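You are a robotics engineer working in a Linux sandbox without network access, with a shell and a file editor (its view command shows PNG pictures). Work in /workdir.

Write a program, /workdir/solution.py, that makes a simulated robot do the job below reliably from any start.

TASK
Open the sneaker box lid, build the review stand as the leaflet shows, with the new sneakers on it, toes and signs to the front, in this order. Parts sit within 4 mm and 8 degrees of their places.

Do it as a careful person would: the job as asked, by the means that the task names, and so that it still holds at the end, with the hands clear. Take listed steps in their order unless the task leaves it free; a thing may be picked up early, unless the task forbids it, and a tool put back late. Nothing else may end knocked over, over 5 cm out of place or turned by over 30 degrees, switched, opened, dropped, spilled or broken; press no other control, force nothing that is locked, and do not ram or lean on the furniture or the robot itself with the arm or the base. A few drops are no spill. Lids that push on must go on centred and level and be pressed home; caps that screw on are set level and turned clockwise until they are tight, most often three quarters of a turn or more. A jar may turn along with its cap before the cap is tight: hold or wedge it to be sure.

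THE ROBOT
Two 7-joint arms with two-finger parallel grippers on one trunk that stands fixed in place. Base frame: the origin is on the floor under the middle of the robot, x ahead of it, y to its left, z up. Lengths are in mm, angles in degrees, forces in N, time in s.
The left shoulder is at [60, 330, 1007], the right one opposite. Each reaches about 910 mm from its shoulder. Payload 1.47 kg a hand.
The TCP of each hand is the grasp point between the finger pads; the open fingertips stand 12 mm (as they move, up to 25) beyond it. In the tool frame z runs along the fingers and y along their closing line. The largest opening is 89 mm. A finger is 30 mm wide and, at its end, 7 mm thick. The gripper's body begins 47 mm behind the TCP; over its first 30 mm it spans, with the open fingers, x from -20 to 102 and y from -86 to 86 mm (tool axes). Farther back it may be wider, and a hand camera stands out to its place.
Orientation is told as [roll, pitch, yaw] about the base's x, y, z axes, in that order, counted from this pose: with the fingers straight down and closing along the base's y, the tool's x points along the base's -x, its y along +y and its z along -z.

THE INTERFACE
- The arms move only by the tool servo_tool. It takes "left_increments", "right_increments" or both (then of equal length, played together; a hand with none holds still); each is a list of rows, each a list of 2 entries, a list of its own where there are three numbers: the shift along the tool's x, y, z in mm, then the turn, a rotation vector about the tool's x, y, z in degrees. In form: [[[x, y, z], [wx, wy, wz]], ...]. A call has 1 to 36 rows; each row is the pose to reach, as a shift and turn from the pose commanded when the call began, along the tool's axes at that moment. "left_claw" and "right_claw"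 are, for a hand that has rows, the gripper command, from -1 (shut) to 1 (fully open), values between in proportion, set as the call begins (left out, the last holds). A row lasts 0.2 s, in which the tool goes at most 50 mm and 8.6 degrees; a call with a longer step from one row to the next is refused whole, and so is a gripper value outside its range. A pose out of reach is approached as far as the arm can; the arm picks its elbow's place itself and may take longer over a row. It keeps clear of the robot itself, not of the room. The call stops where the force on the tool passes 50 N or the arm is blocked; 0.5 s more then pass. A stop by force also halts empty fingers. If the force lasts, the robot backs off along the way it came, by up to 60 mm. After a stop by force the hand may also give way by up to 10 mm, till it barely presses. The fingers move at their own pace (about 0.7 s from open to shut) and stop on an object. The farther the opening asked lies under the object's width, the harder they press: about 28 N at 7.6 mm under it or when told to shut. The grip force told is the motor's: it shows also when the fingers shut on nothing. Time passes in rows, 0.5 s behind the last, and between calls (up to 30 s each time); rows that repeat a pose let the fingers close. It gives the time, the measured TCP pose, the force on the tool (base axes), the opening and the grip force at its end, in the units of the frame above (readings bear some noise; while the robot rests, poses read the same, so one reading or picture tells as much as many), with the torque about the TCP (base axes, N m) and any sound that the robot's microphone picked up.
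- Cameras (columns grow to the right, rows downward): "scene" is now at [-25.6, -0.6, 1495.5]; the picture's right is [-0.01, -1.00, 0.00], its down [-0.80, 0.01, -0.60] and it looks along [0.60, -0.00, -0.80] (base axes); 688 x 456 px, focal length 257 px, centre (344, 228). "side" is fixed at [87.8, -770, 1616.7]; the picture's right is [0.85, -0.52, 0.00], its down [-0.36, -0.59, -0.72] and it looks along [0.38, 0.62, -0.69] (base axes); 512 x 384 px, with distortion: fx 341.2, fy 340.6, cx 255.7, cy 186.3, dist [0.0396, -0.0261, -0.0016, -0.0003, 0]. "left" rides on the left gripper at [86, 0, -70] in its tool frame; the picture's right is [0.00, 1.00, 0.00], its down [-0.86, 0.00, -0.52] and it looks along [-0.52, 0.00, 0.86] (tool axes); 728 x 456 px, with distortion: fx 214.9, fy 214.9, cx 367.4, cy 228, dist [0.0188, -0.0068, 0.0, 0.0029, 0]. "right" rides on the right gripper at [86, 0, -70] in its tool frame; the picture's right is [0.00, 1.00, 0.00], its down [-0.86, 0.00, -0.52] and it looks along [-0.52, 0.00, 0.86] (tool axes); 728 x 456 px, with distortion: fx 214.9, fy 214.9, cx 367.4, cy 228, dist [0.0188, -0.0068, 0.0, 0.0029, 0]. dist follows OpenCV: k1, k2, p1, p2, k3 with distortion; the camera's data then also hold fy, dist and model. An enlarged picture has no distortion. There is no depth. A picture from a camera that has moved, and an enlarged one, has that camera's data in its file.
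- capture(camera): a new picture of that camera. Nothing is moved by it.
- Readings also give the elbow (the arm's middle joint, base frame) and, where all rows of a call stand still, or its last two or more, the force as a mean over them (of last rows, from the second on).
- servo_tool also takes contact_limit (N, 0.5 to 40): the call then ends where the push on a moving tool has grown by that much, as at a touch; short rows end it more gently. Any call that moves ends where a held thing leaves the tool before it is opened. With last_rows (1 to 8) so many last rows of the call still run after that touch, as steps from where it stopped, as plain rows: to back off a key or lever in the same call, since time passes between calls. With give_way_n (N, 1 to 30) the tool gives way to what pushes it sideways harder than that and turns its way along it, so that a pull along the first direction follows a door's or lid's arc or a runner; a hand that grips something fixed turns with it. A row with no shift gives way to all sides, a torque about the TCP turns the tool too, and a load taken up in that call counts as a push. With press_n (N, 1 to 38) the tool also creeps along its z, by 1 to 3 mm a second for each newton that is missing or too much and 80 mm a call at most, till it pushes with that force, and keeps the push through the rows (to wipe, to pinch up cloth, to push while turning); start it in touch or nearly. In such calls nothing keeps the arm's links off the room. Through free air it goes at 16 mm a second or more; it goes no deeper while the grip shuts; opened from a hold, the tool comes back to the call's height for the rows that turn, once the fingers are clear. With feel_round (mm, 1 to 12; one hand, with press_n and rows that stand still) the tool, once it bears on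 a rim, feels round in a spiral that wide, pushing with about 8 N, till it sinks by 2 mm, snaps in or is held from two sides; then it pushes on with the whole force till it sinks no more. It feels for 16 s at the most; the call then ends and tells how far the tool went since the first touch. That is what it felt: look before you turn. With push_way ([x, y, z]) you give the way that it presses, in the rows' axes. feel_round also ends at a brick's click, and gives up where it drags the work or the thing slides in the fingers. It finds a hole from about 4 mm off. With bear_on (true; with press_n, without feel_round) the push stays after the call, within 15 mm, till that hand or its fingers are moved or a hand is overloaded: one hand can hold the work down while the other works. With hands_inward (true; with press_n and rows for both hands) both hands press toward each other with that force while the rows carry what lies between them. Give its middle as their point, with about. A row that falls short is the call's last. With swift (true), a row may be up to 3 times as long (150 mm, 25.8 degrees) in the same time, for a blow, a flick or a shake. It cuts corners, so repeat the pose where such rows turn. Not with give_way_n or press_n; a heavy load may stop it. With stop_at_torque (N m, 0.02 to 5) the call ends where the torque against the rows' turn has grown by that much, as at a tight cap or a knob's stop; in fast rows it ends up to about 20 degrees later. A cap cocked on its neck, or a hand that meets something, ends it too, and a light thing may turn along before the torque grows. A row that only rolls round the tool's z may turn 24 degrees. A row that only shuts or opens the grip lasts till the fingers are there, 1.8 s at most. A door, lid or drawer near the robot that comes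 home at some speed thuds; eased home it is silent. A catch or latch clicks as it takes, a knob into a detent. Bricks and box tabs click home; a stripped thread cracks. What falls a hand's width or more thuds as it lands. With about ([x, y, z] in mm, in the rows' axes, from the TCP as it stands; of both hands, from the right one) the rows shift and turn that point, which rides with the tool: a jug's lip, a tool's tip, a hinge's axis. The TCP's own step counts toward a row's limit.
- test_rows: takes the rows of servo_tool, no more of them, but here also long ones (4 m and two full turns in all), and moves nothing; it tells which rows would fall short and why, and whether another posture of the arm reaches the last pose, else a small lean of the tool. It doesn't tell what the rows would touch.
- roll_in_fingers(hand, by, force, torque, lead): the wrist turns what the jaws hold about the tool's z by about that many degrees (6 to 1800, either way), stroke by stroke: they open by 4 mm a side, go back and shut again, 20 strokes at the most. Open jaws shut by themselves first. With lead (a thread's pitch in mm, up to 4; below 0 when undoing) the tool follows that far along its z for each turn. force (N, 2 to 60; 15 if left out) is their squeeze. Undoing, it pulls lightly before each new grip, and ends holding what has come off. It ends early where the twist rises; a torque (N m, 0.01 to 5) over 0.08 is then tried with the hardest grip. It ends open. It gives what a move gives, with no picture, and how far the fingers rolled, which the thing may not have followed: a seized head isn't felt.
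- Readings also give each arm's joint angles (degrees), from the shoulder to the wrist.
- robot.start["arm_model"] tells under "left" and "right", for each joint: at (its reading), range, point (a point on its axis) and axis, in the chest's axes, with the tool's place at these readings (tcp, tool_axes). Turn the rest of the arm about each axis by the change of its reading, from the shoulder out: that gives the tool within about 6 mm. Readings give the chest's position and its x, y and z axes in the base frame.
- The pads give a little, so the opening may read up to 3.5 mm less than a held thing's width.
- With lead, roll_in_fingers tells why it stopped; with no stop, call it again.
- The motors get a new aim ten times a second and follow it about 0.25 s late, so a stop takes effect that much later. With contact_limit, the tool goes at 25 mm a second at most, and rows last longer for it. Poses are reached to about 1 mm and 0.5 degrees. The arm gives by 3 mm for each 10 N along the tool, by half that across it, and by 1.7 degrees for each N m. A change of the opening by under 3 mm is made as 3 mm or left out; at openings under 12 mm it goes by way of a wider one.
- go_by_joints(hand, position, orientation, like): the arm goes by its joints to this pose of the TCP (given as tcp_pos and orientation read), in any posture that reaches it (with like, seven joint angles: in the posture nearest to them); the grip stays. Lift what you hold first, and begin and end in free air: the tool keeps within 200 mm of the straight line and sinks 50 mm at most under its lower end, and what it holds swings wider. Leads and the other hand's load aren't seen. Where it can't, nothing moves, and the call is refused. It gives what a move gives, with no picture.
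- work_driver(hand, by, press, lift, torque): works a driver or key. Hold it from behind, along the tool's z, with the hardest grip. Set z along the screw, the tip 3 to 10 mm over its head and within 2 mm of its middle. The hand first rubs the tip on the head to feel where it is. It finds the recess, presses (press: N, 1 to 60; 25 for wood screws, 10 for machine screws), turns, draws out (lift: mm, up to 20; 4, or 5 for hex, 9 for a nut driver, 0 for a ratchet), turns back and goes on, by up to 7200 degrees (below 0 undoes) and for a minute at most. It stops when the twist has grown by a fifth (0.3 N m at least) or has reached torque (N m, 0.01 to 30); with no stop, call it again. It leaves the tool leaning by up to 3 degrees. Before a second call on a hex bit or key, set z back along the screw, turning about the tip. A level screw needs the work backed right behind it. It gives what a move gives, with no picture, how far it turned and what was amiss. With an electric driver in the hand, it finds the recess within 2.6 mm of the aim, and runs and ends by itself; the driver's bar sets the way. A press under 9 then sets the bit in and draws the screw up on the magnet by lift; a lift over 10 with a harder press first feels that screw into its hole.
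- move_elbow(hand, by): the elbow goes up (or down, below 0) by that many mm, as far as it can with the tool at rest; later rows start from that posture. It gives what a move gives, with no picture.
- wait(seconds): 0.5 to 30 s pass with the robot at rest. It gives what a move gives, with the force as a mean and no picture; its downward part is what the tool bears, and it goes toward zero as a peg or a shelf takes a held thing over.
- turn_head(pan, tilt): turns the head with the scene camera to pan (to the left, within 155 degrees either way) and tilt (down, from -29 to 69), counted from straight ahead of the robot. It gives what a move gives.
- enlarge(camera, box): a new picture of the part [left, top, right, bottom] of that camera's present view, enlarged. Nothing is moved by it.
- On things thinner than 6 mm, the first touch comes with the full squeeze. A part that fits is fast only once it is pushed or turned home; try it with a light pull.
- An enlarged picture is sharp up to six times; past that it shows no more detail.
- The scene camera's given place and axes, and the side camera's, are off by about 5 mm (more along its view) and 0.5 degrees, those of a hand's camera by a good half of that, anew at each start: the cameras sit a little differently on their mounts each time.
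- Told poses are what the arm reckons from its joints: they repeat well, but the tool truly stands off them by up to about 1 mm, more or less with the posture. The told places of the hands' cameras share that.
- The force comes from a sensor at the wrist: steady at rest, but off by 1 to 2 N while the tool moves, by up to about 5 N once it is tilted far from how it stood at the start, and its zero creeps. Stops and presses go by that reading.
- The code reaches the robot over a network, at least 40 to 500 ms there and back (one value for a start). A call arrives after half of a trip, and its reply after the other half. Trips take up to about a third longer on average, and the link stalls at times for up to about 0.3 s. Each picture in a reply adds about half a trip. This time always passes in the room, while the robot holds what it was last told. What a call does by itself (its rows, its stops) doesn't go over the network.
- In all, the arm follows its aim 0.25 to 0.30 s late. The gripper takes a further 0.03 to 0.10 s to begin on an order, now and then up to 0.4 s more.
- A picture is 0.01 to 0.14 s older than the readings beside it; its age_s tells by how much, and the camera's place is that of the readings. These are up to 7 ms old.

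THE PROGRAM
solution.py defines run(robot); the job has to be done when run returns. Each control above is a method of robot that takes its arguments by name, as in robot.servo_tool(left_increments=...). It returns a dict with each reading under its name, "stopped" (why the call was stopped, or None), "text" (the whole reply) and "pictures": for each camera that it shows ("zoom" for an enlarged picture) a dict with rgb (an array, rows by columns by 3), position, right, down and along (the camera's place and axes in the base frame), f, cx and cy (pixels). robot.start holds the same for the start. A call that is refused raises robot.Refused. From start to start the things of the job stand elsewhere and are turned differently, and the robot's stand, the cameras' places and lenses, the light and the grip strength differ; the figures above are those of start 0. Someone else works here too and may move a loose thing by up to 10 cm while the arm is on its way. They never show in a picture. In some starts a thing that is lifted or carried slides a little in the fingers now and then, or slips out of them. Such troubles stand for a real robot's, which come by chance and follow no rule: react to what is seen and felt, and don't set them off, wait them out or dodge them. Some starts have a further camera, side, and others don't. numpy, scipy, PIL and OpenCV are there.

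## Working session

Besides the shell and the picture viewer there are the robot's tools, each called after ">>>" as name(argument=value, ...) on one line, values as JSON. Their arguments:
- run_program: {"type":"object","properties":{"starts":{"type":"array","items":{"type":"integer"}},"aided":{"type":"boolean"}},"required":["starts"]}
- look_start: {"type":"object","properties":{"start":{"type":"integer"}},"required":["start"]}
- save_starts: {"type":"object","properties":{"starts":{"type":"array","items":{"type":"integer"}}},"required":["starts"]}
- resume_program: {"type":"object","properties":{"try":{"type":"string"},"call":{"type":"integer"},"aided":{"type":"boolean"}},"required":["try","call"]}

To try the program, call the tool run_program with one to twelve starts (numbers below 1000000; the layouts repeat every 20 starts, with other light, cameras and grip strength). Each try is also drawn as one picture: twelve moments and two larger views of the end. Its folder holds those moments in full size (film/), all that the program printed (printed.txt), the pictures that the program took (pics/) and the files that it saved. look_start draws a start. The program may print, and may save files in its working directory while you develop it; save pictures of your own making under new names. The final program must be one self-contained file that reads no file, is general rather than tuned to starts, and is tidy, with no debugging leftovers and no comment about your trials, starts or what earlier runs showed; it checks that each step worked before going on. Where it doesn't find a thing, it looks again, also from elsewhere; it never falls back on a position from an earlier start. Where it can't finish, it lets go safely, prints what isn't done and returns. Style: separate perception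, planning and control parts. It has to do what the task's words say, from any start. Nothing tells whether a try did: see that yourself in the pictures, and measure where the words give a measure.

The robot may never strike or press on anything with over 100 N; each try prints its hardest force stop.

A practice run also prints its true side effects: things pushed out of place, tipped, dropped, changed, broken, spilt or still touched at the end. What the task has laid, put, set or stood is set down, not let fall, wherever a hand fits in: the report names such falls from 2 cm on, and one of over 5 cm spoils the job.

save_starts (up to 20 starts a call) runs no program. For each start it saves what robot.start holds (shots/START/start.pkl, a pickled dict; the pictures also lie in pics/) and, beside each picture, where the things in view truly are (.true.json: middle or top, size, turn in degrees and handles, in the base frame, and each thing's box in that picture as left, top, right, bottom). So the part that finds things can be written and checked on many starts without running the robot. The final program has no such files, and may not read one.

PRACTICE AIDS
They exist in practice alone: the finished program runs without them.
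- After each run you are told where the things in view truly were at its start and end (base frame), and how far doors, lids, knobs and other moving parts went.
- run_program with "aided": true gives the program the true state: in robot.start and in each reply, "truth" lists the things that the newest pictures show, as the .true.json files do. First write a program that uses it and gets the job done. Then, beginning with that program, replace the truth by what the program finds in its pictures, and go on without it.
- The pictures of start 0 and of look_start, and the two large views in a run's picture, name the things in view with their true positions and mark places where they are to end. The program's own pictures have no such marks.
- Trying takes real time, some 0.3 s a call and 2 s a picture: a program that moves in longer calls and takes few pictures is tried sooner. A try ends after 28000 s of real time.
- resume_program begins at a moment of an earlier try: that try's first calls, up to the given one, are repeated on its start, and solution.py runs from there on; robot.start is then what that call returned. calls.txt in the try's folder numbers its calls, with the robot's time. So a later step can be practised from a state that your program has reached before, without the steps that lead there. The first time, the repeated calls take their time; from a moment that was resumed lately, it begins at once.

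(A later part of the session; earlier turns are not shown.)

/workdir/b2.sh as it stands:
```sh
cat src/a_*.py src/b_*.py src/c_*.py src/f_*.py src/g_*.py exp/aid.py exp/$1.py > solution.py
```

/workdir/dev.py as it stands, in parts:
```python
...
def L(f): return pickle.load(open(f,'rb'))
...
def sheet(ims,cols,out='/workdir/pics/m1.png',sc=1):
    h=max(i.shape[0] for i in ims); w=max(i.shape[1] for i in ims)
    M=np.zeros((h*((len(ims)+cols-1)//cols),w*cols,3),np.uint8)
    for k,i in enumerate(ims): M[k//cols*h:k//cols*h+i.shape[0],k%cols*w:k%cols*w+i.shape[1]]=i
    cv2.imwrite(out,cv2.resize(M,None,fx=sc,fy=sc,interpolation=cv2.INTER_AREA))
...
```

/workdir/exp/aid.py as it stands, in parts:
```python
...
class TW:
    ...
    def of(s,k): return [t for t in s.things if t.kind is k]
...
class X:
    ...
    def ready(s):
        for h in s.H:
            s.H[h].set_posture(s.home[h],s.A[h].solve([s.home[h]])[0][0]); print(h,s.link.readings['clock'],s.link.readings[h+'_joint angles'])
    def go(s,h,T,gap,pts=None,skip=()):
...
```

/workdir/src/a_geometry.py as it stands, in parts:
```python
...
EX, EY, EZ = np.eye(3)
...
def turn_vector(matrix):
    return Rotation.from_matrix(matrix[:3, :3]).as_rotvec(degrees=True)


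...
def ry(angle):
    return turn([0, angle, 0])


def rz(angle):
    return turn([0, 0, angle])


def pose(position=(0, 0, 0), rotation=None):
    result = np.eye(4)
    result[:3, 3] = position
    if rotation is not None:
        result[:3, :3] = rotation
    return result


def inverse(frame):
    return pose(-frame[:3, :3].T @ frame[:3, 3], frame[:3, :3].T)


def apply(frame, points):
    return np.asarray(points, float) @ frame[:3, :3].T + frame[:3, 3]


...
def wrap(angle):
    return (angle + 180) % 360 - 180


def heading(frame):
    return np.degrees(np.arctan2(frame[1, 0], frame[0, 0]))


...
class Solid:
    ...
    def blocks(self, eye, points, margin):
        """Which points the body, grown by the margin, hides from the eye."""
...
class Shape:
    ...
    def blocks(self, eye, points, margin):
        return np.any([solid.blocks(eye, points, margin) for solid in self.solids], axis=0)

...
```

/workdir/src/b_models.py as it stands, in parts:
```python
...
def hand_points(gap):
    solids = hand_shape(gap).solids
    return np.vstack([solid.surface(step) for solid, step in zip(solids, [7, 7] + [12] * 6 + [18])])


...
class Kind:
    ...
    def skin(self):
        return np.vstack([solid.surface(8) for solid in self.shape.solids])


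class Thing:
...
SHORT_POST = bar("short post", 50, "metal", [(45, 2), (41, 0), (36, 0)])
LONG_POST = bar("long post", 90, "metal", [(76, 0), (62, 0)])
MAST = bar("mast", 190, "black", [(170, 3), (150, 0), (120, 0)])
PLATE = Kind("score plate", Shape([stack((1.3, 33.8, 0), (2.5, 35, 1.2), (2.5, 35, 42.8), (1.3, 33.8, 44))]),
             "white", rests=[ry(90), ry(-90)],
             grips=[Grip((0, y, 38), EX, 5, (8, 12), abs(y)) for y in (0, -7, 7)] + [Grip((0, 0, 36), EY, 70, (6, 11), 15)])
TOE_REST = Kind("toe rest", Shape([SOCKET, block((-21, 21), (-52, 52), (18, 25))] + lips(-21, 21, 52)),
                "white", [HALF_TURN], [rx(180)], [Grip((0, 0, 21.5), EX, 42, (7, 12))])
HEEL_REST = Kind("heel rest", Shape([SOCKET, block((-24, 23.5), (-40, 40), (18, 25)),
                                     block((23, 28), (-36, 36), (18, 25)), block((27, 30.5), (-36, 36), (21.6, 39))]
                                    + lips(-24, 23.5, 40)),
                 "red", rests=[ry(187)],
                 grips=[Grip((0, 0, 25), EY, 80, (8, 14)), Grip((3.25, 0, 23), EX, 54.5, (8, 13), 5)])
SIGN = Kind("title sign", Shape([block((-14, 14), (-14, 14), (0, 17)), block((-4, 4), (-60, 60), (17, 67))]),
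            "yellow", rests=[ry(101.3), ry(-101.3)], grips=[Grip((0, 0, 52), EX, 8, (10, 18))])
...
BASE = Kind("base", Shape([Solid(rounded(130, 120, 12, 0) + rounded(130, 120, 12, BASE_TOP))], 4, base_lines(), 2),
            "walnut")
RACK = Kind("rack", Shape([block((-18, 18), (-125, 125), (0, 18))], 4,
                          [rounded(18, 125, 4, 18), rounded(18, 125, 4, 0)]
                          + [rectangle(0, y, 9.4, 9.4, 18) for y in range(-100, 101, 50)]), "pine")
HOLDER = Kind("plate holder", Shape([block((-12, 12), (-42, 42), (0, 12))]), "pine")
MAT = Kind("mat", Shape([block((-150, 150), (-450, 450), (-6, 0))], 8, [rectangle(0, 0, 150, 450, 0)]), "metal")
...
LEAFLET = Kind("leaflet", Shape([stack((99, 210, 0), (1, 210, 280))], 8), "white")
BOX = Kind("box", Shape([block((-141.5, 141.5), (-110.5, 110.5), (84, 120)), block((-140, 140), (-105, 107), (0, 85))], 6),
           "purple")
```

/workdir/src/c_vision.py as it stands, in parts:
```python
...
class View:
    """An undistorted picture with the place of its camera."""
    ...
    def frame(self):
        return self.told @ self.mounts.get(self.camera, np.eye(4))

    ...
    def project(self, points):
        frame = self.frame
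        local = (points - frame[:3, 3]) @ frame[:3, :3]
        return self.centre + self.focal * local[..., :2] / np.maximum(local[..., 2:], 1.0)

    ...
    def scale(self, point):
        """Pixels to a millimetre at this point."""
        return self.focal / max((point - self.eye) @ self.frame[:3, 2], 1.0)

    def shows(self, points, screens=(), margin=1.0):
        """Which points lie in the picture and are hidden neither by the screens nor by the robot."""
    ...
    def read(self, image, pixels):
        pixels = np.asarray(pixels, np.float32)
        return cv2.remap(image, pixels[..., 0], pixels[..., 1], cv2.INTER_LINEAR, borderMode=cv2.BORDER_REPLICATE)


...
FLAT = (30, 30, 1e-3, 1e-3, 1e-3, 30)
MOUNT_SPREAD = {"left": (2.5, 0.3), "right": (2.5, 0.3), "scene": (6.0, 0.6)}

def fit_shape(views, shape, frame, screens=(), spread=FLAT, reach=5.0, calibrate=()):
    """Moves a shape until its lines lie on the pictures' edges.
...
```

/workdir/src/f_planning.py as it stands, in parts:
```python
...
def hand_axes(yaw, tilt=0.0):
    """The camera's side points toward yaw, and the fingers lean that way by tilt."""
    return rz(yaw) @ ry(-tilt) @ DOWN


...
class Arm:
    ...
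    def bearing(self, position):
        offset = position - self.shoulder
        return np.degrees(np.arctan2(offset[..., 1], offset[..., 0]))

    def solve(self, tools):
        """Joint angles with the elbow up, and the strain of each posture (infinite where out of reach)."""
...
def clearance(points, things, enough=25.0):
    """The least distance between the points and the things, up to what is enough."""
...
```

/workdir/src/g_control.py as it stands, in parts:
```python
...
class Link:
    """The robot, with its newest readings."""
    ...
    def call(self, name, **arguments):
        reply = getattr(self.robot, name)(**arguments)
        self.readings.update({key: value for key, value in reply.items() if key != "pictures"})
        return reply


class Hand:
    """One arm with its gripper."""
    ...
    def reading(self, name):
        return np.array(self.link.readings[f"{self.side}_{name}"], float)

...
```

View /workdir/runs/017_start16/film.png

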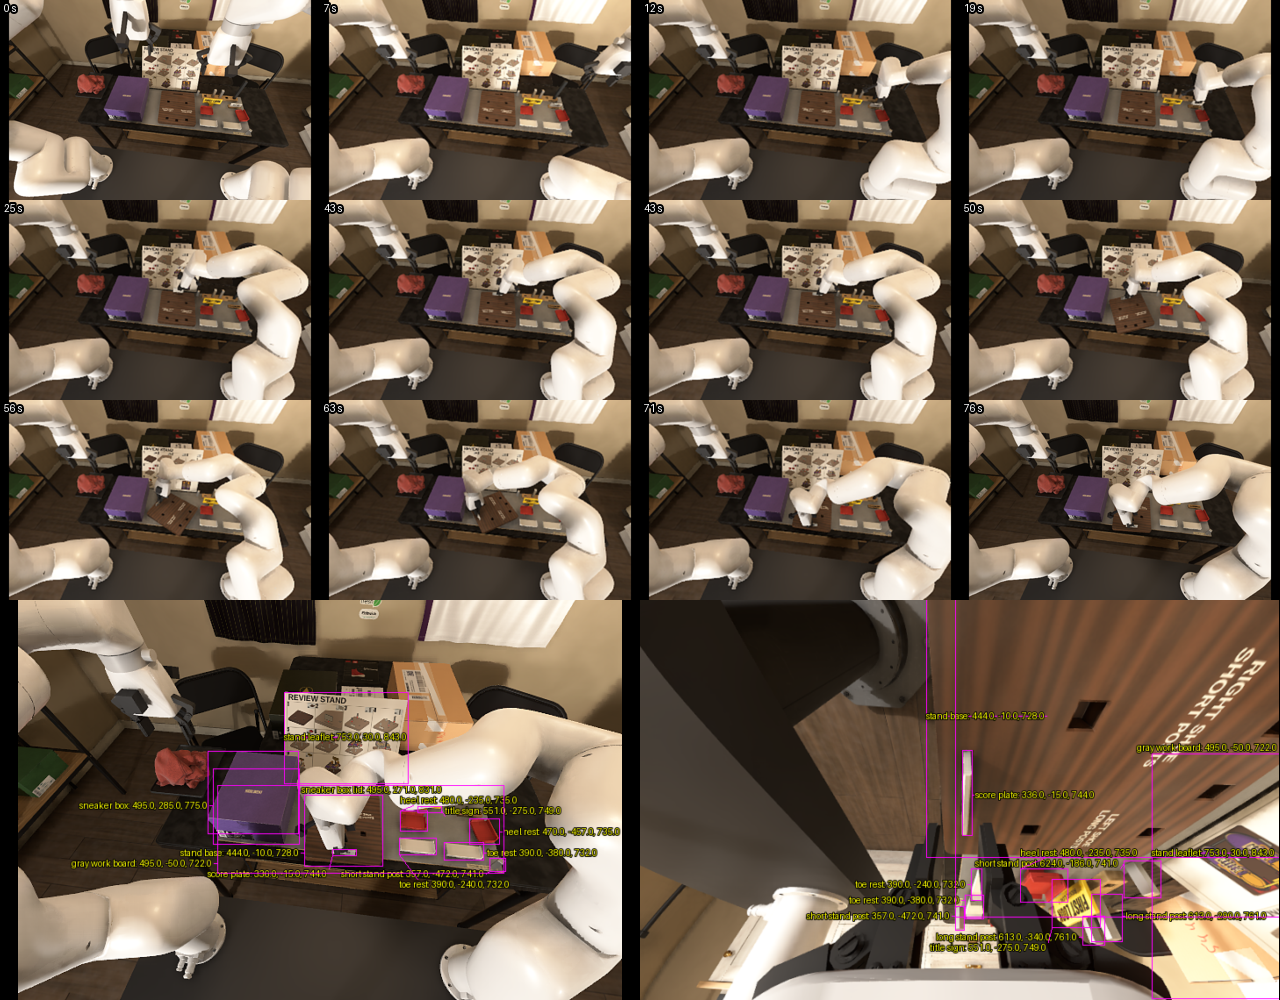

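```bash
cd /workdir && python3 - <<'E'
import re
s=open('src/c_vision.py').read()
s=s.replace('MOUNT_SPREAD = {"left": (2.5, 0.3), "right": (2.5, 0.3), "scene": (6.0, 0.6)}','MOUNT_SPREAD = {"left": (5.0, 0.4), "right": (5.0, 0.4), "scene": (6.0, 0.6)}')
open('src/c_vision.py','w').write(s)
E
cat > exp/e12.py <<'E'
CAMERA=np.array([86.,0,-70]); SIGHT=ry(-19)@EZ
def viewpoint(x,side,target,distance,twist,lean0):
    arm=x.A[side]; b=arm.bearing(target)
    for lean_ in range(lean0,66,5):
        axes=hand_axes(b,lean_)@rz(twist); T=pose(target-axes@(CAMERA+distance*SIGHT),axes)
        if arm.solve([T])[1][0]<12 and clearance(apply(T,hand_points(88)),x.W.things,30)>=30: return T
def run(robot):
    x=X(robot); x.ready(); B=x.W.of(BASE)[0]; M=x.W.of(MAT)[0]; out={}
    P=robot.start['pictures']; ride={h:inverse(Hand(Link(robot),h).frame)@View(P[h],h,{}).told for h in x.H}
    def look(name,cam,target,half):
        v=View(P[cam],cam,{})
        if cam in ride: v.told=x.H[cam].frame@ride[cam]
        c=v.project(np.array(target,float)); h=np.clip(half*v.scale(np.array(target,float)),38,228)*v.size/v.size[1]; c=np.clip(c,h,v.size-h)
        r=x.link.call('enlarge',camera=cam,box=[int(round(a)) for a in (*(c-h),*(c+h))]); p=dict(r['pictures']['zoom']); p['camera']=cam
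        p['hands']={k:(H.frame,H.gap,H.reading('joint angles')) for k,H in x.H.items()}; p['truth']=r['truth']; out[name]=p
    b=B.frame[:3,3]+[0,0,24]; m=M.frame[:3,3]
    look('wide','scene',m,2000); look('s_all','scene',m+[50,50,50],420); look('s_left','scene',m+[50,200,50],230); look('s_right','scene',m+[50,-290,0],230)
    h='right'
    for i,(tw,le) in enumerate(((0,15),(-75,5),(75,5),(0,50))):
        T=viewpoint(x,h,b,320,tw,le)
        if T is None: print('none',i); continue
        x.go(h,T,88); look(f'cal{i}',h,b,200)
    for i,(o,tw,le) in enumerate((((50,-230,0),-60,15),((50,-400,0),60,15),((50,-310,0),0,45))):
        T=viewpoint(x,h,m+o,400,tw,le)
        if T is None: print('none',i); continue
        x.go(h,T,88); look(f'sur{i}',h,m+[50,-310,0],260)
    pickle.dump((out,robot.start['truth'],robot.start['arm_model'],robot.start['chest position'],robot.start['chest axes']),open('survey.pkl','wb'))
E
sh b2.sh e12
```

```text
(no output)
```

>>> run_program(starts=[21,25,26,29,30,34,35,38], aided=true)

```text
start 21: the program ran to its end; ended at 36 s after 21 calls; force stops 0; side effects: none; picture: runs/018_start21/film.png
truly, at the start (base frame, mm): sneaker box lid middle [645.0, 371.0, 831.0], turned to -0.0 degrees (shut 0.0, open 165.0); stand base middle [645.0, 90.0, 728.0], turned -90.0 degrees; short stand post middle [889.0, -129.0, 735.0], turned -81.0 degrees; short stand post middle [520.0, -319.0, 741.0], turned -66.0 degrees; heel rest middle [630.0, -135.0, 735.0], turned -90.0 degrees; toe rest middle [540.0, -140.0, 732.0], turned -90.0 degrees; long stand post middle [763.0, -190.0, 761.0], turned -90.0 degrees; long stand post middle [763.0, -240.0, 761.0], turned -90.0 degrees; heel rest middle [842.0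, -326.0, 729.0], turned 104.0 degrees; toe rest middle [604.0, -435.0, 726.0], turned -180.0 degrees; sign mast middle [763.0, -340.0, 811.0], turned -90.0 degrees; title sign middle [701.0, -175.0, 749.0], turned -90.0 degrees; score plate middle [697.0, -335.0, 738.0], turned -90.0 degrees
truly, at the end (base frame, mm): sneaker box lid middle [645.0, 371.0, 831.0], turned to -0.0 degrees (shut 0.0, open 165.0); stand base middle [645.0, 90.0, 728.0], turned -90.0 degrees; short stand post middle [889.0, -129.0, 735.0], turned -81.0 degrees; short stand post middle [520.0, -319.0, 741.0], turned -66.0 degrees; heel rest middle [630.0, -135.0, 735.0], turned -90.0 degrees; toe rest middle [540.0, -140.0, 732.0], turned -90.0 degrees; long stand post middle [763.0, -190.0, 761.0], turned -90.0 degrees; long stand post middle [763.0, -240.0, 761.0], turned -90.0 degrees; heel rest middle [842.0, -326.0, 729.0], turned 104.0 degrees; toe rest middle [604.0, -435.0, 726.0], turned -180.0 degrees; sign mast middle [763.0, -340.0, 811.0], turned -90.0 degrees; title sign middle [701.0, -175.0, 749.0], turned -90.0 degrees; score plate middle [697.0, -335.0, 738.0], turned -90.0 degrees; sneaker box middle [645.0, 385.0, 775.0], turned -90.0 degrees
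truly, parts that move: sneaker box lid turns from 0 (shut) to 165 (open) degrees: -0 at the start, -0 to -0 on the way, -0 at the end
left 3.4 [-10.7, -24.4, -0.9, 115.5, -0.1, 88.9, -11.4]
right 6.9 [-9.5, -24.4, -1.7, 115.4, -0.5, 88.9, -10.8]
  go right 17 top 1120 None [2.7 0.2] [ 16.  32.  26.  81. -17.  56.   9.] [36. 30. -0. 80. -0. 55. -0.]
  go right 12 top 969 None [0.9 0.3] [ 15.  42.  37.  67. -26.  69. -61.] [ 37.  36.  -0.  68.  -0.  65. -73.]
  go right 22 top 969 None [0.7 0.5] [26. 37. 13. 68. -9. 66. 77.] [34. 36.  0. 68.  0. 65. 73.]
none 3
  go right 18 top 1019 None [2.  0.4] [ -6.  12.  26. 100.  -8.  54. -51.] [ 17.  12.  -0.  99.  -1.  55. -55.]
  go right 20 top 1019 None [1.1 0.2] [-10.   8.   4. 102.   1.  54.  56.] [ -6.   8.   0. 103.   1.  54.  55.]
none 2

start 25: the program ran to its end; ended at 32 s after 21 calls; force stops 0; side effects: none; picture: runs/018_start25/film.png
truly, at the start (base frame, mm): sneaker box lid middle [595.0, 171.0, 831.0], turned to -0.0 degrees (shut 0.0, open 165.0); stand base middle [557.0, -93.0, 728.0], turned -167.0 degrees; short stand post middle [818.0, -336.0, 735.0], turned -86.0 degrees; short stand post middle [793.0, -516.0, 735.0], turned -40.0 degrees; heel rest middle [580.0, -335.0, 735.0], turned -90.0 degrees; toe rest middle [490.0, -340.0, 732.0], turned -90.0 degrees; long stand post middle [713.0, -390.0, 761.0], turned -90.0 degrees; long stand post middle [713.0, -440.0, 761.0], turned -90.0 degrees; heel rest middle [580.0, -562.0, 735.0], turned -73.0 degrees; toe rest middle [454.0, -470.0, 732.0], turned 59.0 degrees; sign mast middle [713.0, -540.0, 811.0], turned -90.0 degrees; title sign middle [651.0, -375.0, 749.0], turned -90.0 degrees; score plate middle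 [647.0, -535.0, 738.0], turned -90.0 degrees
truly, at the end (base frame, mm): sneaker box lid middle [595.0, 171.0, 831.0], turned to -0.0 degrees (shut 0.0, open 165.0); stand base middle [557.0, -93.0, 728.0], turned -167.0 degrees; short stand post middle [818.0, -336.0, 735.0], turned -86.0 degrees; short stand post middle [793.0, -516.0, 735.0], turned -40.0 degrees; heel rest middle [580.0, -335.0, 735.0], turned -90.0 degrees; toe rest middle [490.0, -340.0, 732.0], turned -90.0 degrees; long stand post middle [713.0, -390.0, 761.0], turned -90.0 degrees; long stand post middle [713.0, -440.0, 761.0], turned -90.0 degrees; heel rest middle [580.0, -562.0, 735.0], turned -73.0 degrees; toe rest middle [454.0, -470.0, 732.0], turned 59.0 degrees; sign mast middle [713.0, -540.0, 811.0], turned -90.0 degrees; title sign middle [651.0, -375.0, 749.0], turned -90.0 degrees; score plate middle [647.0, -535.0, 738.0], turned -90.0 degrees
truly, parts that move: sneaker box lid turns from 0 (shut) to 165 (open) degrees: -0 at the start, -0 to -0 on the way, -0 at the end
left 3.4 [-11.4, -24.3, -0.2, 115.5, -0.2, 88.8, -11.5]
right 6.8 [-11.1, -24.2, -0.5, 115.3, -0.2, 89.0, -11.4]
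  go right 12 top 1119 None [1.2 0.3] [  5.  -3.  21. 125.   1.  43.  -1.] [ 26.  -3.   0. 124.  -0.  43.  -0.]
  go right 12 top 972 None [1.  0.2] [  6.   9.  23. 107.  -4.  60. -70.] [ 27.   9.  -0. 107.  -0.  59. -73.]
  go right 22 top 972 None [0.9 0.3] [ 15.   9.   9. 107.  -1.  60.  74.] [ 24.   9.   0. 107.   0.  59.  73.]
none 3
  go right 17 top 1019 None [0.7 0.3] [ -1.  -1.   1. 114.  -2.  52. -55.] [ -0.  -1.   0. 114.  -1.  52. -55.]
  go right 20 top 1019 None [1.  0.4] [-11.   6. -15. 106.   4.  53.  54.] [-25.   6.   0. 105.   1.  53.  55.]
none 2

start 26: the program ran to its end; ended at 31 s after 21 calls; force stops 0; side effects: none; picture: runs/018_start26/film.png
truly, at the start (base frame, mm): sneaker box lid middle [545.0, 371.0, 831.0], turned to -0.0 degrees (shut 0.0, open 165.0); stand base middle [545.0, 90.0, 728.0], turned -90.0 degrees; short stand post middle [777.0, -121.0, 735.0], turned -164.0 degrees; short stand post middle [748.0, -445.0, 735.0], turned -130.0 degrees; heel rest middle [530.0, -135.0, 735.0], turned -90.0 degrees; toe rest middle [464.0, -103.0, 732.0], turned -92.0 degrees; long stand post middle [663.0, -190.0, 761.0], turned -90.0 degrees; long stand post middle [663.0, -240.0, 761.0], turned -90.0 degrees; heel rest middle [542.0, -297.0, 735.0], turned -77.0 degrees; toe rest middle [432.0, -383.0, 732.0], turned 126.0 degrees; sign mast middle [663.0, -340.0, 811.0], turned -90.0 degrees; title sign middle [604.0, -161.0, 749.0], turned 92.0 degrees; score plate middle [597.0, -335.0, 738.0], turned -90.0 degrees
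truly, at the end (base frame, mm): sneaker box lid middle [545.0, 371.0, 831.0], turned to -0.0 degrees (shut 0.0, open 165.0); stand base middle [545.0, 90.0, 728.0], turned -90.0 degrees; short stand post middle [777.0, -121.0, 735.0], turned -164.0 degrees; short stand post middle [748.0, -445.0, 735.0], turned -130.0 degrees; heel rest middle [530.0, -135.0, 735.0], turned -90.0 degrees; toe rest middle [464.0, -103.0, 732.0], turned -92.0 degrees; long stand post middle [663.0, -190.0, 761.0], turned -90.0 degrees; long stand post middle [663.0, -240.0, 761.0], turned -90.0 degrees; heel rest middle [542.0, -297.0, 735.0], turned -77.0 degrees; toe rest middle [432.0, -383.0, 732.0], turned 126.0 degrees; sign mast middle [663.0, -340.0, 811.0], turned -90.0 degrees; title sign middle [604.0, -161.0, 749.0], turned 92.0 degrees; score plate middle [597.0, -335.0, 738.0], turned -90.0 degrees; sneaker box middle [545.0, 385.0, 775.0], turned -90.0 degrees
truly, parts that move: sneaker box lid turns from 0 (shut) to 165 (open) degrees: -0 at the start, -0 to -0 on the way, -0 at the end
left 3.3 [-10.7, -24.2, -0.8, 115.3, -0.3, 89.0, -11.5]
right 6.7 [-9.9, -24.5, -1.3, 115.5, -0.6, 88.8, -10.8]
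  go right 16 top 1120 None [3.7 0.6] [ 16.  16.  28. 103. -10.  48.   6.] [ 41.  14.  -0. 104.  -0.  47.   0.]
  go right 12 top 972 None [0.6 0.2] [ 14.  32.  39.  80. -22.  70. -61.] [ 43.  27.  -0.  81.  -0.  67. -73.]
  go right 22 top 972 None [0.6 0.3] [30. 27. 12. 82. -6. 67. 77.] [39. 27.  0. 81.  0. 67. 73.]
none 3
  go right 17 top 1019 None [0.3 0.3] [ 10.  -7.  10. 121.   0.  51. -55.] [ 21.  -7.   0. 121.  -2.  51. -54.]
  go right 20 top 1019 None [1.4 0.1] [-10. -11.   3. 124.   2.  52.  54.] [ -7. -11.  -0. 124.   2.  51.  54.]
none 2

start 29: the program ran to its end; ended at 38 s after 21 calls; force stops 0; side effects: none; picture: runs/018_start29/film.png
truly, at the start (base frame, mm): sneaker box lid middle [545.0, 271.0, 831.0], turned to -0.0 degrees (shut 0.0, open 165.0); stand base middle [545.0, -10.0, 728.0], turned -90.0 degrees; short stand post middle [762.0, -278.0, 735.0], turned 42.0 degrees; short stand post middle [602.0, -373.0, 741.0], turned 12.0 degrees; heel rest middle [530.0, -235.0, 735.0], turned -90.0 degrees; toe rest middle [445.0, -275.0, 732.0], turned -81.0 degrees; long stand post middle [663.0, -290.0, 761.0], turned -90.0 degrees; long stand post middle [663.0, -340.0, 761.0], turned -90.0 degrees; heel rest middle [529.0, -515.0, 733.0], turned 44.0 degrees; toe rest middle [479.0, -392.0, 732.0], turned -144.0 degrees; sign mast middle [663.0, -440.0, 811.0], turned -90.0 degrees; title sign middle [601.0, -275.0, 749.0], turned -90.0 degrees; score plate middle [597.0, -435.0, 738.0], turned -90.0 degrees
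truly, at the end (base frame, mm): sneaker box lid middle [545.0, 271.0, 831.0], turned to -0.0 degrees (shut 0.0, open 165.0); stand base middle [545.0, -10.0, 728.0], turned -90.0 degrees; short stand post middle [762.0, -278.0, 735.0], turned 42.0 degrees; short stand post middle [602.0, -373.0, 741.0], turned 12.0 degrees; heel rest middle [530.0, -235.0, 735.0], turned -90.0 degrees; toe rest middle [445.0, -275.0, 732.0], turned -81.0 degrees; long stand post middle [663.0, -290.0, 761.0], turned -90.0 degrees; long stand post middle [663.0, -340.0, 761.0], turned -90.0 degrees; heel rest middle [529.0, -515.0, 733.0], turned 44.0 degrees; toe rest middle [479.0, -392.0, 732.0], turned -144.0 degrees; sign mast middle [663.0, -440.0, 811.0], turned -90.0 degrees; title sign middle [601.0, -275.0, 749.0], turned -90.0 degrees; score plate middle [597.0, -435.0, 738.0], turned -90.0 degrees; sneaker box middle [545.0, 285.0, 775.0], turned -90.0 degrees
truly, parts that move: sneaker box lid turns from 0 (shut) to 165 (open) degrees: -0 at the start, -0 to -0 on the way, -0 at the end
left 3.5 [-9.3, -24.3, -1.7, 115.4, -0.8, 89.0, -10.7]
right 7.2 [-11.0, -24.4, -0.6, 115.5, 0.0, 88.8, -11.3]
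  go right 14 top 1119 None [2.  0.6] [  9.   3.  25. 118.  -2.  44.   1.] [ 33.   3.  -0. 118.  -0.  44.  -0.]
  go right 12 top 972 None [0.9 0.4] [  8.  17.  30.  99. -10.  62. -66.] [ 35.  14.  -0.  99.  -0.  61. -73.]
  go right 21 top 972 None [0.9 0.1] [22. 14. 11. 99. -3. 61. 75.] [32. 14.  0. 99.  0. 61. 73.]
none 3
  go right 17 top 1019 None [0.8 0.3] [  9. -10.   1. 124.  -1.  51. -55.] [ 10. -10.   0. 124.  -2.  51. -54.]
  go right 20 top 1019 None [0.7 0.2] [-12.  -9.  -6. 122.   1.  51.  55.] [-18.  -8.  -0. 122.   2.  51.  54.]
none 2

start 30: the program ran to its end; ended at 36 s after 21 calls; force stops 0; side effects: none; picture: runs/018_start30/film.png
truly, at the start (base frame, mm): sneaker box lid middle [645.0, 321.0, 831.0], turned to -0.0 degrees (shut 0.0, open 165.0); stand base middle [608.0, 4.0, 728.0], turned 93.0 degrees; short stand post middle [833.0, -188.0, 735.0], turned 52.0 degrees; short stand post middle [760.0, -433.0, 741.0], turned 52.0 degrees; heel rest middle [630.0, -185.0, 735.0], turned -90.0 degrees; toe rest middle [552.0, -220.0, 732.0], turned -107.0 degrees; long stand post middle [763.0, -240.0, 761.0], turned -90.0 degrees; long stand post middle [763.0, -290.0, 761.0], turned -90.0 degrees; heel rest middle [630.0, -315.0, 735.0], turned -90.0 degrees; toe rest middle [532.0, -396.0, 732.0], turned -138.0 degrees; sign mast middle [763.0, -390.0, 811.0], turned -90.0 degrees; title sign middle [701.0, -225.0, 749.0], turned -90.0 degrees; score plate middle [697.0, -385.0, 738.0], turned -90.0 degrees
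truly, at the end (base frame, mm): sneaker box lid middle [645.0, 321.0, 831.0], turned to -0.0 degrees (shut 0.0, open 165.0); stand base middle [608.0, 4.0, 728.0], turned 93.0 degrees; short stand post middle [833.0, -188.0, 735.0], turned 52.0 degrees; short stand post middle [760.0, -433.0, 741.0], turned 52.0 degrees; heel rest middle [630.0, -185.0, 735.0], turned -90.0 degrees; toe rest middle [552.0, -220.0, 732.0], turned -107.0 degrees; long stand post middle [763.0, -240.0, 761.0], turned -90.0 degrees; long stand post middle [763.0, -290.0, 761.0], turned -90.0 degrees; heel rest middle [630.0, -315.0, 735.0], turned -90.0 degrees; toe rest middle [532.0, -396.0, 732.0], turned -138.0 degrees; sign mast middle [763.0, -390.0, 811.0], turned -90.0 degrees; title sign middle [701.0, -225.0, 749.0], turned -90.0 degrees; score plate middle [697.0, -385.0, 738.0], turned -90.0 degrees; sneaker box middle [645.0, 335.0, 775.0], turned -90.0 degrees
truly, parts that move: sneaker box lid turns from 0 (shut) to 165 (open) degrees: -0 at the start, -0 to -0 on the way, -0 at the end
left 3.5 [-11.0, -24.3, -0.4, 115.3, -0.3, 89.0, -11.3]
right 7.0 [-9.2, -24.3, -2.0, 115.4, -0.7, 89.0, -10.9]
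  go right 15 top 1119 None [1.3 0. ] [ 12.  15.  22. 104.  -8.  47.   5.] [ 31.  14.  -0. 103.  -0.  47.   0.]
  go right 12 top 972 None [0.9 0.1] [  8.  31.  34.  81. -18.  69. -63.] [ 33.  27.  -0.  81.  -0.  67. -73.]
  go right 22 top 972 None [0.6 0.4] [24. 27.  8. 81. -4. 67. 75.] [30. 27.  0. 81.  0. 67. 73.]
none 3
  go right 18 top 1019 None [1.  0.4] [ -1.  10.  15. 102.  -5.  54. -53.] [ 13.  10.  -0. 101.  -1.  54. -55.]
  go right 20 top 1019 None [0.9 0.2] [ -6.   9.  -5. 102.   2.  54.  55.] [-10.   9.   0. 102.   1.  54.  55.]
none 2

start 34: the program ran to its end; ended at 31 s after 21 calls; force stops 0; side effects: none; picture: runs/018_start34/film.png
truly, at the start (base frame, mm): sneaker box lid middle [645.0, 171.0, 831.0], turned to -0.0 degrees (shut 0.0, open 165.0); stand base middle [645.0, -110.0, 728.0], turned -90.0 degrees; short stand post middle [828.0, -385.0, 735.0], turned 100.0 degrees; short stand post middle [827.0, -515.0, 718.0], turned 15.0 degrees; heel rest middle [616.0, -309.0, 735.0], turned -95.0 degrees; toe rest middle [540.0, -340.0, 732.0], turned -90.0 degrees; long stand post middle [763.0, -390.0, 761.0], turned -90.0 degrees; long stand post middle [763.0, -440.0, 761.0], turned -90.0 degrees; heel rest middle [824.0, -569.0, 729.0], turned -84.0 degrees; toe rest middle [626.0, -574.0, 732.0], turned 8.0 degrees; sign mast middle [763.0, -540.0, 811.0], turned -90.0 degrees; title sign middle [701.0, -375.0, 749.0], turned -90.0 degrees; score plate middle [697.0, -535.0, 738.0], turned -90.0 degrees
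truly, at the end (base frame, mm): sneaker box lid middle [645.0, 171.0, 831.0], turned to -0.0 degrees (shut 0.0, open 165.0); stand base middle [645.0, -110.0, 728.0], turned -90.0 degrees; short stand post middle [828.0, -385.0, 735.0], turned 100.0 degrees; short stand post middle [827.0, -515.0, 718.0], turned 15.0 degrees; heel rest middle [616.0, -309.0, 735.0], turned -95.0 degrees; toe rest middle [540.0, -340.0, 732.0], turned -90.0 degrees; long stand post middle [763.0, -390.0, 761.0], turned -90.0 degrees; long stand post middle [763.0, -440.0, 761.0], turned -90.0 degrees; heel rest middle [824.0, -569.0, 729.0], turned -84.0 degrees; toe rest middle [626.0, -574.0, 732.0], turned 8.0 degrees; sign mast middle [763.0, -540.0, 811.0], turned -90.0 degrees; title sign middle [701.0, -375.0, 749.0], turned -90.0 degrees; score plate middle [697.0, -535.0, 738.0], turned -90.0 degrees
truly, parts that move: sneaker box lid turns from 0 (shut) to 165 (open) degrees: -0 at the start, -0 to -0 on the way, -0 at the end
left 3.3 [-11.1, -24.4, -0.3, 115.5, -0.2, 88.8, -11.3]
right 6.7 [-10.8, -24.3, -0.7, 115.4, -0.1, 88.9, -11.2]
  go right 13 top 1120 None [2.5 0.3] [  5.  11.  17. 108.  -4.  46.   3.] [ 21.  11.   0. 108.   0.  46.  -0.]
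  go right 12 top 972 None [0.6 0.3] [  2.  25.  26.  86. -12.  66. -66.] [ 22.  23.  -0.  87.  -0.  65. -73.]
  go right 22 top 972 None [0.6 0.2] [18. 23.  2. 86. -0. 65. 74.] [19. 23.  0. 87.  0. 65. 73.]
none 3
  go right 17 top 1019 None [0.2 0.4] [ -6.   8.   6. 103.  -3.  53. -54.] [ -0.   9.  -0. 103.  -1.  54. -55.]
  go right 20 top 1019 None [0.9 0.2] [-10.  16. -15.  93.   6.  57.  52.] [-23.  15.   0.  93.   1.  56.  56.]
none 2

start 35: the program ran to its end; ended at 33 s after 21 calls; force stops 0; side effects: none; picture: runs/018_start35/film.png
truly, at the start (base frame, mm): sneaker box lid middle [582.0, 273.0, 831.0], turned to -0.0 degrees (shut 0.0, open 165.0); stand base middle [570.0, -46.0, 728.0], turned -91.0 degrees; short stand post middle [805.0, -270.0, 735.0], turned -38.0 degrees; short stand post middle [760.0, -457.0, 718.0], turned -111.0 degrees; heel rest middle [569.0, -233.0, 735.0], turned -90.0 degrees; toe rest middle [479.0, -238.0, 732.0], turned -90.0 degrees; long stand post middle [702.0, -287.0, 761.0], turned -90.0 degrees; long stand post middle [702.0, -337.0, 761.0], turned -90.0 degrees; heel rest middle [589.0, -511.0, 733.0], turned 81.0 degrees; toe rest middle [488.0, -407.0, 732.0], turned 83.0 degrees; sign mast middle [703.0, -437.0, 811.0], turned -90.0 degrees; title sign middle [640.0, -273.0, 749.0], turned -90.0 degrees; score plate middle [637.0, -433.0, 738.0], turned -90.0 degrees
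truly, at the end (base frame, mm): sneaker box lid middle [582.0, 273.0, 831.0], turned to -0.0 degrees (shut 0.0, open 165.0); stand base middle [570.0, -46.0, 728.0], turned -91.0 degrees; short stand post middle [805.0, -270.0, 735.0], turned -38.0 degrees; short stand post middle [760.0, -457.0, 718.0], turned -111.0 degrees; heel rest middle [569.0, -233.0, 735.0], turned -90.0 degrees; toe rest middle [479.0, -238.0, 732.0], turned -90.0 degrees; long stand post middle [702.0, -287.0, 761.0], turned -90.0 degrees; long stand post middle [702.0, -337.0, 761.0], turned -90.0 degrees; heel rest middle [589.0, -511.0, 733.0], turned 81.0 degrees; toe rest middle [488.0, -407.0, 732.0], turned 83.0 degrees; sign mast middle [703.0, -437.0, 811.0], turned -90.0 degrees; title sign middle [640.0, -273.0, 749.0], turned -90.0 degrees; score plate middle [637.0, -433.0, 738.0], turned -90.0 degrees; sneaker box middle [582.0, 287.0, 775.0], turned -90.0 degrees
truly, parts that move: sneaker box lid turns from 0 (shut) to 165 (open) degrees: -0 at the start, -0 to -0 on the way, -0 at the end
left 3.5 [-10.1, -24.3, -1.2, 115.4, -0.4, 88.9, -11.1]
right 6.9 [-10.4, -24.2, -1.0, 115.2, -0.3, 89.1, -11.1]
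  go right 13 top 1120 None [1.6 0.3] [  8.   3.  22. 118.  -2.  44.   1.] [ 29.   3.   0. 117.   0.  44.  -0.]
  go right 12 top 972 None [1.1 0.4] [  7.  17.  28.  98.  -9.  62. -67.] [ 31.  15.  -0.  99.  -0.  62. -73.]
  go right 22 top 972 None [0.5 0.4] [20. 15.  8. 99. -2. 61. 75.] [27. 15.  0. 99.  0. 62. 73.]
none 3
  go right 18 top 1019 None [0.6 0.1] [  5.  -3.   5. 117.  -1.  52. -55.] [ 10.  -3.   0. 117.  -2.  52. -55.]
  go right 20 top 1019 None [0.8 0.2] [ -9.  -1.  -7. 114.   1.  52.  55.] [-16.  -2.  -0. 115.   2.  52.  55.]
none 2

start 38: the program ran to its end; ended at 32 s after 21 calls; force stops 0; side effects: none; picture: runs/018_start38/film.png
truly, at the start (base frame, mm): sneaker box lid middle [575.0, 325.0, 831.0], turned to -0.0 degrees (shut 0.0, open 165.0); stand base middle [574.0, 44.0, 728.0], turned -90.0 degrees; short stand post middle [781.0, -233.0, 735.0], turned -7.0 degrees; short stand post middle [752.0, -253.0, 718.0], turned 91.0 degrees; heel rest middle [560.0, -181.0, 735.0], turned -90.0 degrees; toe rest middle [450.0, -183.0, 732.0], turned -26.0 degrees; long stand post middle [692.0, -236.0, 761.0], turned -90.0 degrees; long stand post middle [692.0, -286.0, 761.0], turned -90.0 degrees; heel rest middle [560.0, -311.0, 735.0], turned -90.0 degrees; toe rest middle [478.0, -357.0, 732.0], turned 65.0 degrees; sign mast middle [692.0, -386.0, 811.0], turned -90.0 degrees; title sign middle [630.0, -221.0, 749.0], turned -90.0 degrees; score plate middle [626.0, -381.0, 738.0], turned -90.0 degrees
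truly, at the end (base frame, mm): sneaker box lid middle [575.0, 325.0, 831.0], turned to -0.0 degrees (shut 0.0, open 165.0); stand base middle [574.0, 44.0, 728.0], turned -90.0 degrees; short stand post middle [781.0, -233.0, 735.0], turned -7.0 degrees; short stand post middle [752.0, -253.0, 718.0], turned 91.0 degrees; heel rest middle [560.0, -181.0, 735.0], turned -90.0 degrees; toe rest middle [450.0, -183.0, 732.0], turned -26.0 degrees; long stand post middle [692.0, -236.0, 761.0], turned -90.0 degrees; long stand post middle [692.0, -286.0, 761.0], turned -90.0 degrees; heel rest middle [560.0, -311.0, 735.0], turned -90.0 degrees; toe rest middle [478.0, -357.0, 732.0], turned 65.0 degrees; sign mast middle [692.0, -386.0, 811.0], turned -90.0 degrees; title sign middle [630.0, -221.0, 749.0], turned -90.0 degrees; score plate middle [626.0, -381.0, 738.0], turned -90.0 degrees; sneaker box middle [575.0, 339.0, 775.0], turned -90.0 degrees
truly, parts that move: sneaker box lid turns from 0 (shut) to 165 (open) degrees: -0 at the start, -0 to -0 on the way, -0 at the end
left 3.5 [-10.5, -24.2, -0.8, 115.3, -0.5, 89.1, -11.3]
right 6.9 [-10.6, -24.3, -0.8, 115.4, -0.2, 88.8, -11.4]
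  go right 16 top 1119 None [1.  0.3] [ 12.  14.  26. 105.  -9.  48.   6.] [ 36.  13.   0. 105.   0.  47.  -0.]
  go right 12 top 972 None [0.8 0.2] [ 10.  30.  37.  82. -20.  68. -62.] [ 38.  26.  -0.  83.  -0.  66. -73.]
  go right 21 top 972 None [0.4 0.3] [26. 26. 11. 83. -5. 66. 76.] [34. 26.  0. 83.  0. 66. 73.]
none 3
  go right 17 top 1019 None [1.  0.1] [  5.  -4.  10. 117.  -1.  52. -55.] [ 15.  -3.   0. 117.  -2.  52. -55.]
  go right 20 top 1020 None [1.3 0.4] [-10.  -4.  -1. 118.   2.  52.  54.] [-11.  -4.  -0. 118.   2.  52.  54.]
none 2
```

```bash
cd /workdir
cat > t11.py <<'E'
from dev import *
S={s:L(f'runs/018_start{s}/survey.pkl') for s in (21,25,26,29,30,34,35,38)}
if __name__=='__main__':
    sheet([S[s][0][n]['rgb'][...,::-1] for s in (21,29,34,38) for n in ('s_all','s_right','sur0')],3,sc=.75)
E
python3 t11.py
```

```text
(no output)
```

View /workdir/pics/m1.png

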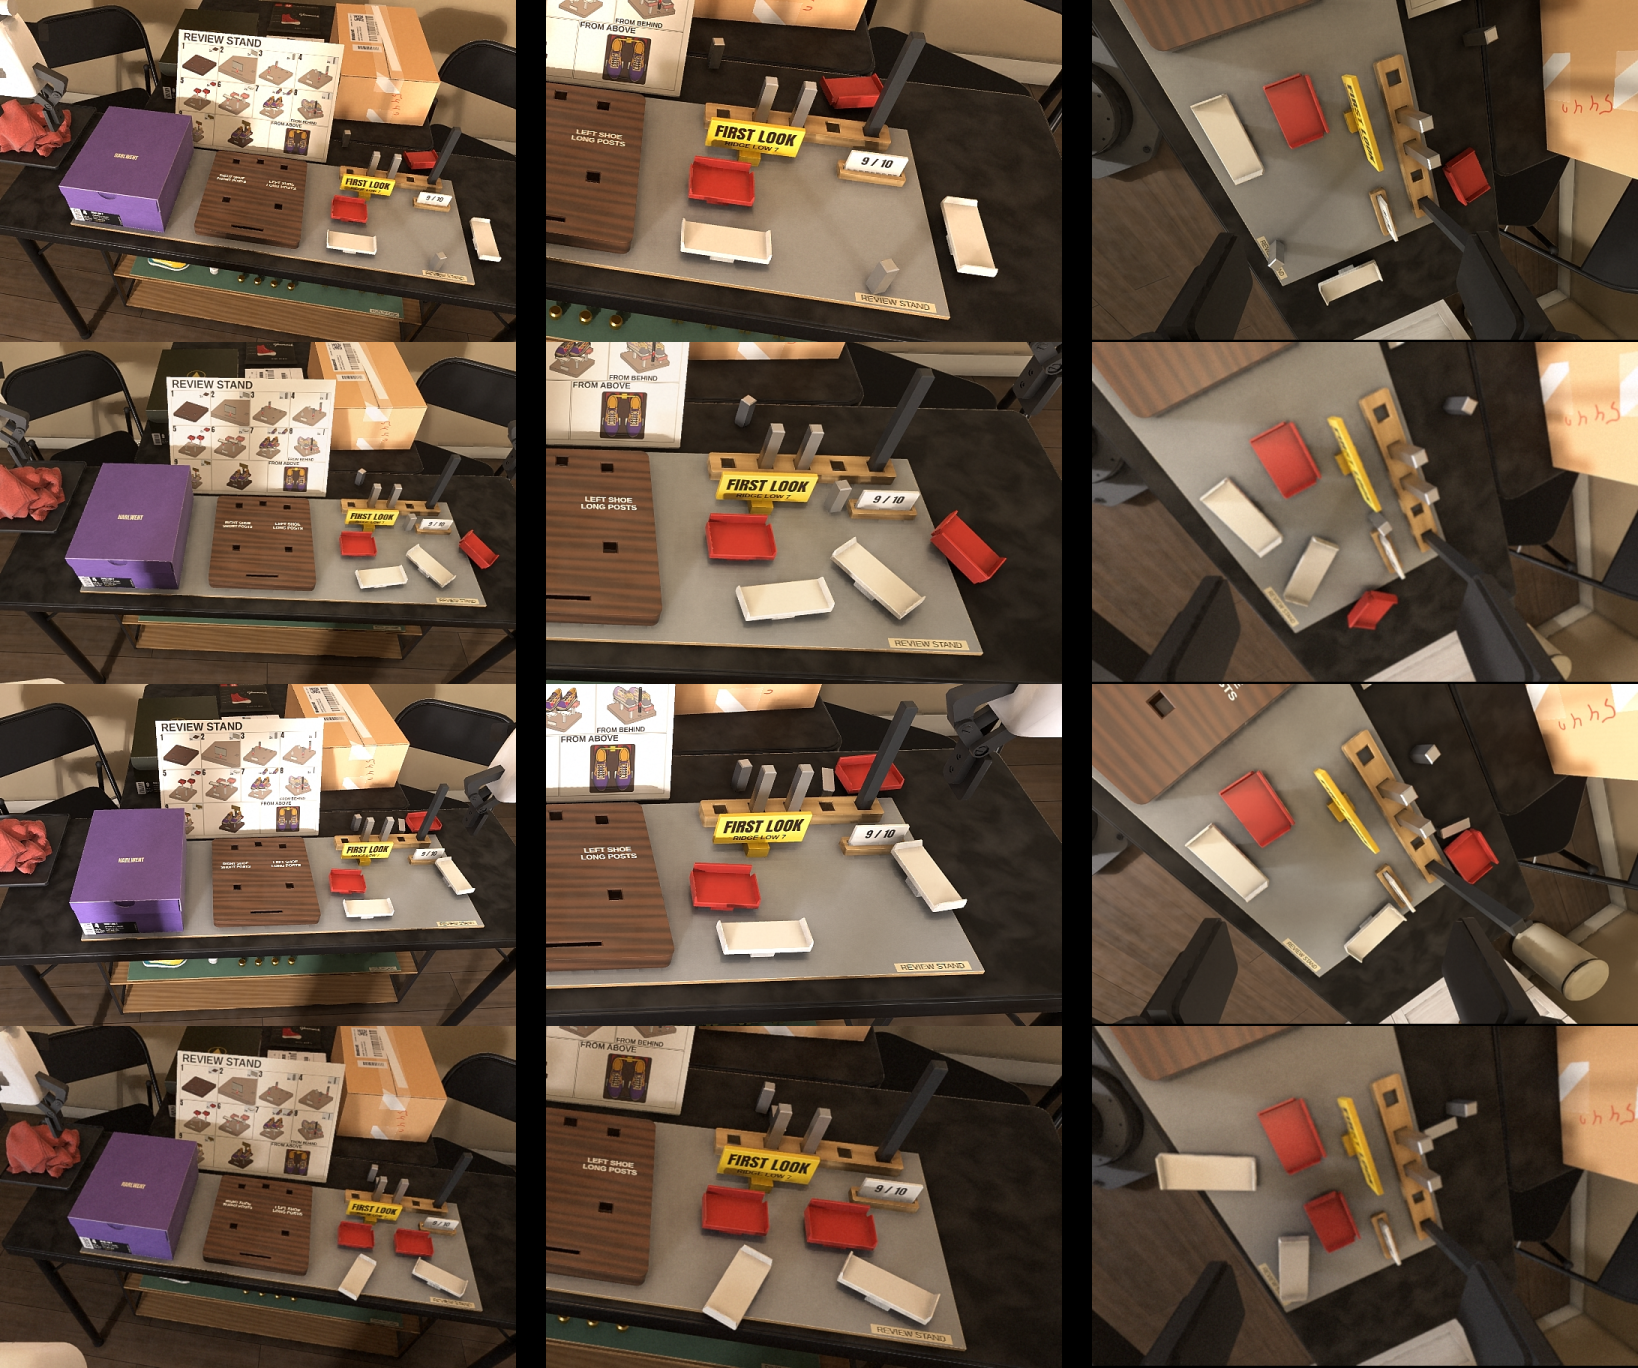

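```bash
cd /workdir && cat >> t11.py <<'E'
NAMES={'short stand post':SHORT_POST,'long stand post':LONG_POST,'sign mast':MAST,'score plate':PLATE,'toe rest':TOE_REST,'heel rest':HEEL_REST,'title sign':SIGN,'stand base':BASE}
def thing_of(t):
    k=NAMES[t['name']]; R=rz(t['yaw']+90)
    if t['tilt']>60: R=rz(t['yaw'])@ry(90)
    return Thing(k,pose(np.array(t['centre'])-R@k.shape.middle,R))
def truth_things(truth,fix=True):
    seen={(t['name'],tuple(t['centre'])):t for t in truth}
    T=[thing_of(t) for t in seen.values() if t['name'] in NAMES]
    X,Y,_=[t for t in truth if t['name']=='sneaker box lid'][0]['centre']
    if fix: T+=[Thing(k,pose((X+x,Y+y,z))) for k,x,y,z in((BOX,0,11.5,716),(MAT,0,-321,716),(RACK,118,-611,716),(HOLDER,52,-706,716),(LEAFLET,259,-241,710))]
    return T
E
cat > t12.py <<'E'
from t11 import *
import collections
D=collections.defaultdict(list)
for s in S:
    T=truth_things(S[s][1]); m={}
    V={n:View(p,p['camera'],m) for n,p in S[s][0].items()}; B=[t for t in T if t.kind is BASE][0]
    f=fit_shape([V[f'cal{i}'] for i in range(3)],BASE.shape,B.frame,spread=(30,30,3,1e-3,1e-3,30),reach=8,calibrate=['right'])
    g=fit_shape([V['s_right'],V['s_left']],BASE.shape,f.frame,spread=[1e-3]*6,reach=14,calibrate=['scene'])
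    print(s,round(f.score,2),f.frame[:3,3]-B.frame[:3,3],round(wrap(heading(f.frame)-heading(B.frame)),2),m['right'][:3,3],turn_vector(m['right']),round(g.score,2),m['scene'][:3,3],turn_vector(m['scene']))
    for n in ('s_all','s_right','sur0','sur1','cal0'):
        v=V[n]
        for t in T:
            P=t.kind.skin[::1+len(t.kind.skin)//600]; P=P[~t.kind.shape.blocks(apply(inverse(t.frame),v.eye),P,-.3)]; P=apply(t.frame,P)
            P=P[v.shows(P,[(o.kind.shape,o.frame) for o in T if o is not t and o.kind is not MAT])]
            if len(P)>20:
                c=v.read(v.level,v.project(P)[None])[0]; D[t.kind.name].append(np.median(np.c_[c[:,0]-c[:,1],c[:,2]-c[:,1],c[:,1]],0))
for k,a in D.items(): print(f'{k:12s}',*np.percentile(a,[3,50,97],axis=0).T)
E
python3 t12.py
```

```text
21 0.75 [-0.1   0.13  0.06] 0.23 [-0.37 -0.29 -3.2 ] [ 0.1  -0.08  0.04] 0.73 [1.79 2.71 1.57] [-0.06  0.5  -0.29]
25 0.7 [-1.17 -0.96  0.92] -0.5 [-0.48  0.87  0.77] [-0.25 -0.15  0.01] 0.43 [ 1.6  -2.22 17.09] [-0.21 -0.16 -0.27]
26 0.7 [-0.15 -0.24  1.31] -0.15 [ 0.43  0.78 -1.37] [-0.24  0.08  0.19] 0.47 [ 2.14 -3.37 -6.27] [-0.14  0.42  0.08]
29 0.66 [ 0.66 -0.84  0.32] 0.0 [0.55 0.87 2.92] [-0.19 -0.06  0.03] 0.69 [-2.05 -5.21  4.01] [-0.16  0.08  0.71]
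30 0.73 [-0.52 -1.27  1.54] -0.02 [-0.1   1.69  2.38] [-0.27 -0.36 -0.06] 0.72 [ 1.87 -1.37  7.48] [ 0.01 -0.15 -0.15]
34 0.72 [ 0.17  0.16 -0.22] 0.02 [ 1.16  0.75 -1.89] [-0.19 -0.12  0.06] 0.66 [-0.93 -3.37  5.63] [-0.45  0.23 -0.04]
35 0.69 [-0.43  0.56  1.1 ] 0.01 [-1.82  0.22 -5.83] [-0.05 -0.07 -0.06] 0.47 [ 0.14 -7.02 11.07] [-0.57 -0.26  0.18]
38 0.68 [-0.56  1.18  0.35] -0.06 [-0.   -0.32  1.8 ] [-0.26 -0.1  -0.03] 0.46 [-1.93 -1.08 -1.61] [-0.16 -0.23  0.1 ]
base         [0.17 0.28 0.35] [-0.3  -0.24 -0.14] [4.34 4.53 4.78]
short post   [0.04 0.12 0.18] [-0.19 -0.12 -0.04] [3.66 4.29 5.04]
heel rest    [0.51 0.81 0.94] [-0.21 -0.16 -0.08] [3.84 4.3  4.6 ]
toe rest     [0.02 0.09 0.14] [-0.18 -0.13 -0.05] [4.88 5.23 5.48]
long post    [0.08 0.16 0.28] [-0.37 -0.18 -0.1 ] [4.1  4.68 4.91]
mast         [0.02 0.08 0.14] [-0.13 -0.08 -0.03] [3.99 4.2  4.44]
title sign   [0.09 0.17 0.22] [-0.89 -0.67 -0.5 ] [4.76 5.08 5.27]
score plate  [0.01 0.08 0.14] [-0.15 -0.1  -0.02] [4.84 5.29 5.55]
box          [0.22 0.28 0.33] [0.26 0.3  0.37] [4.15 4.4  4.69]
mat          [0.03 0.1  0.15] [-0.18 -0.13 -0.05] [4.72 4.92 5.1 ]
rack         [0.17 0.25 0.31] [-0.46 -0.38 -0.25] [4.66 4.79 5.  ]
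plate holder [0.09 0.18 0.25] [-0.36 -0.26 -0.11] [4.58 4.86 5.02]
leaflet      [0.02 0.1  0.16] [-0.18 -0.13 -0.03] [4.1  5.14 5.48]
```

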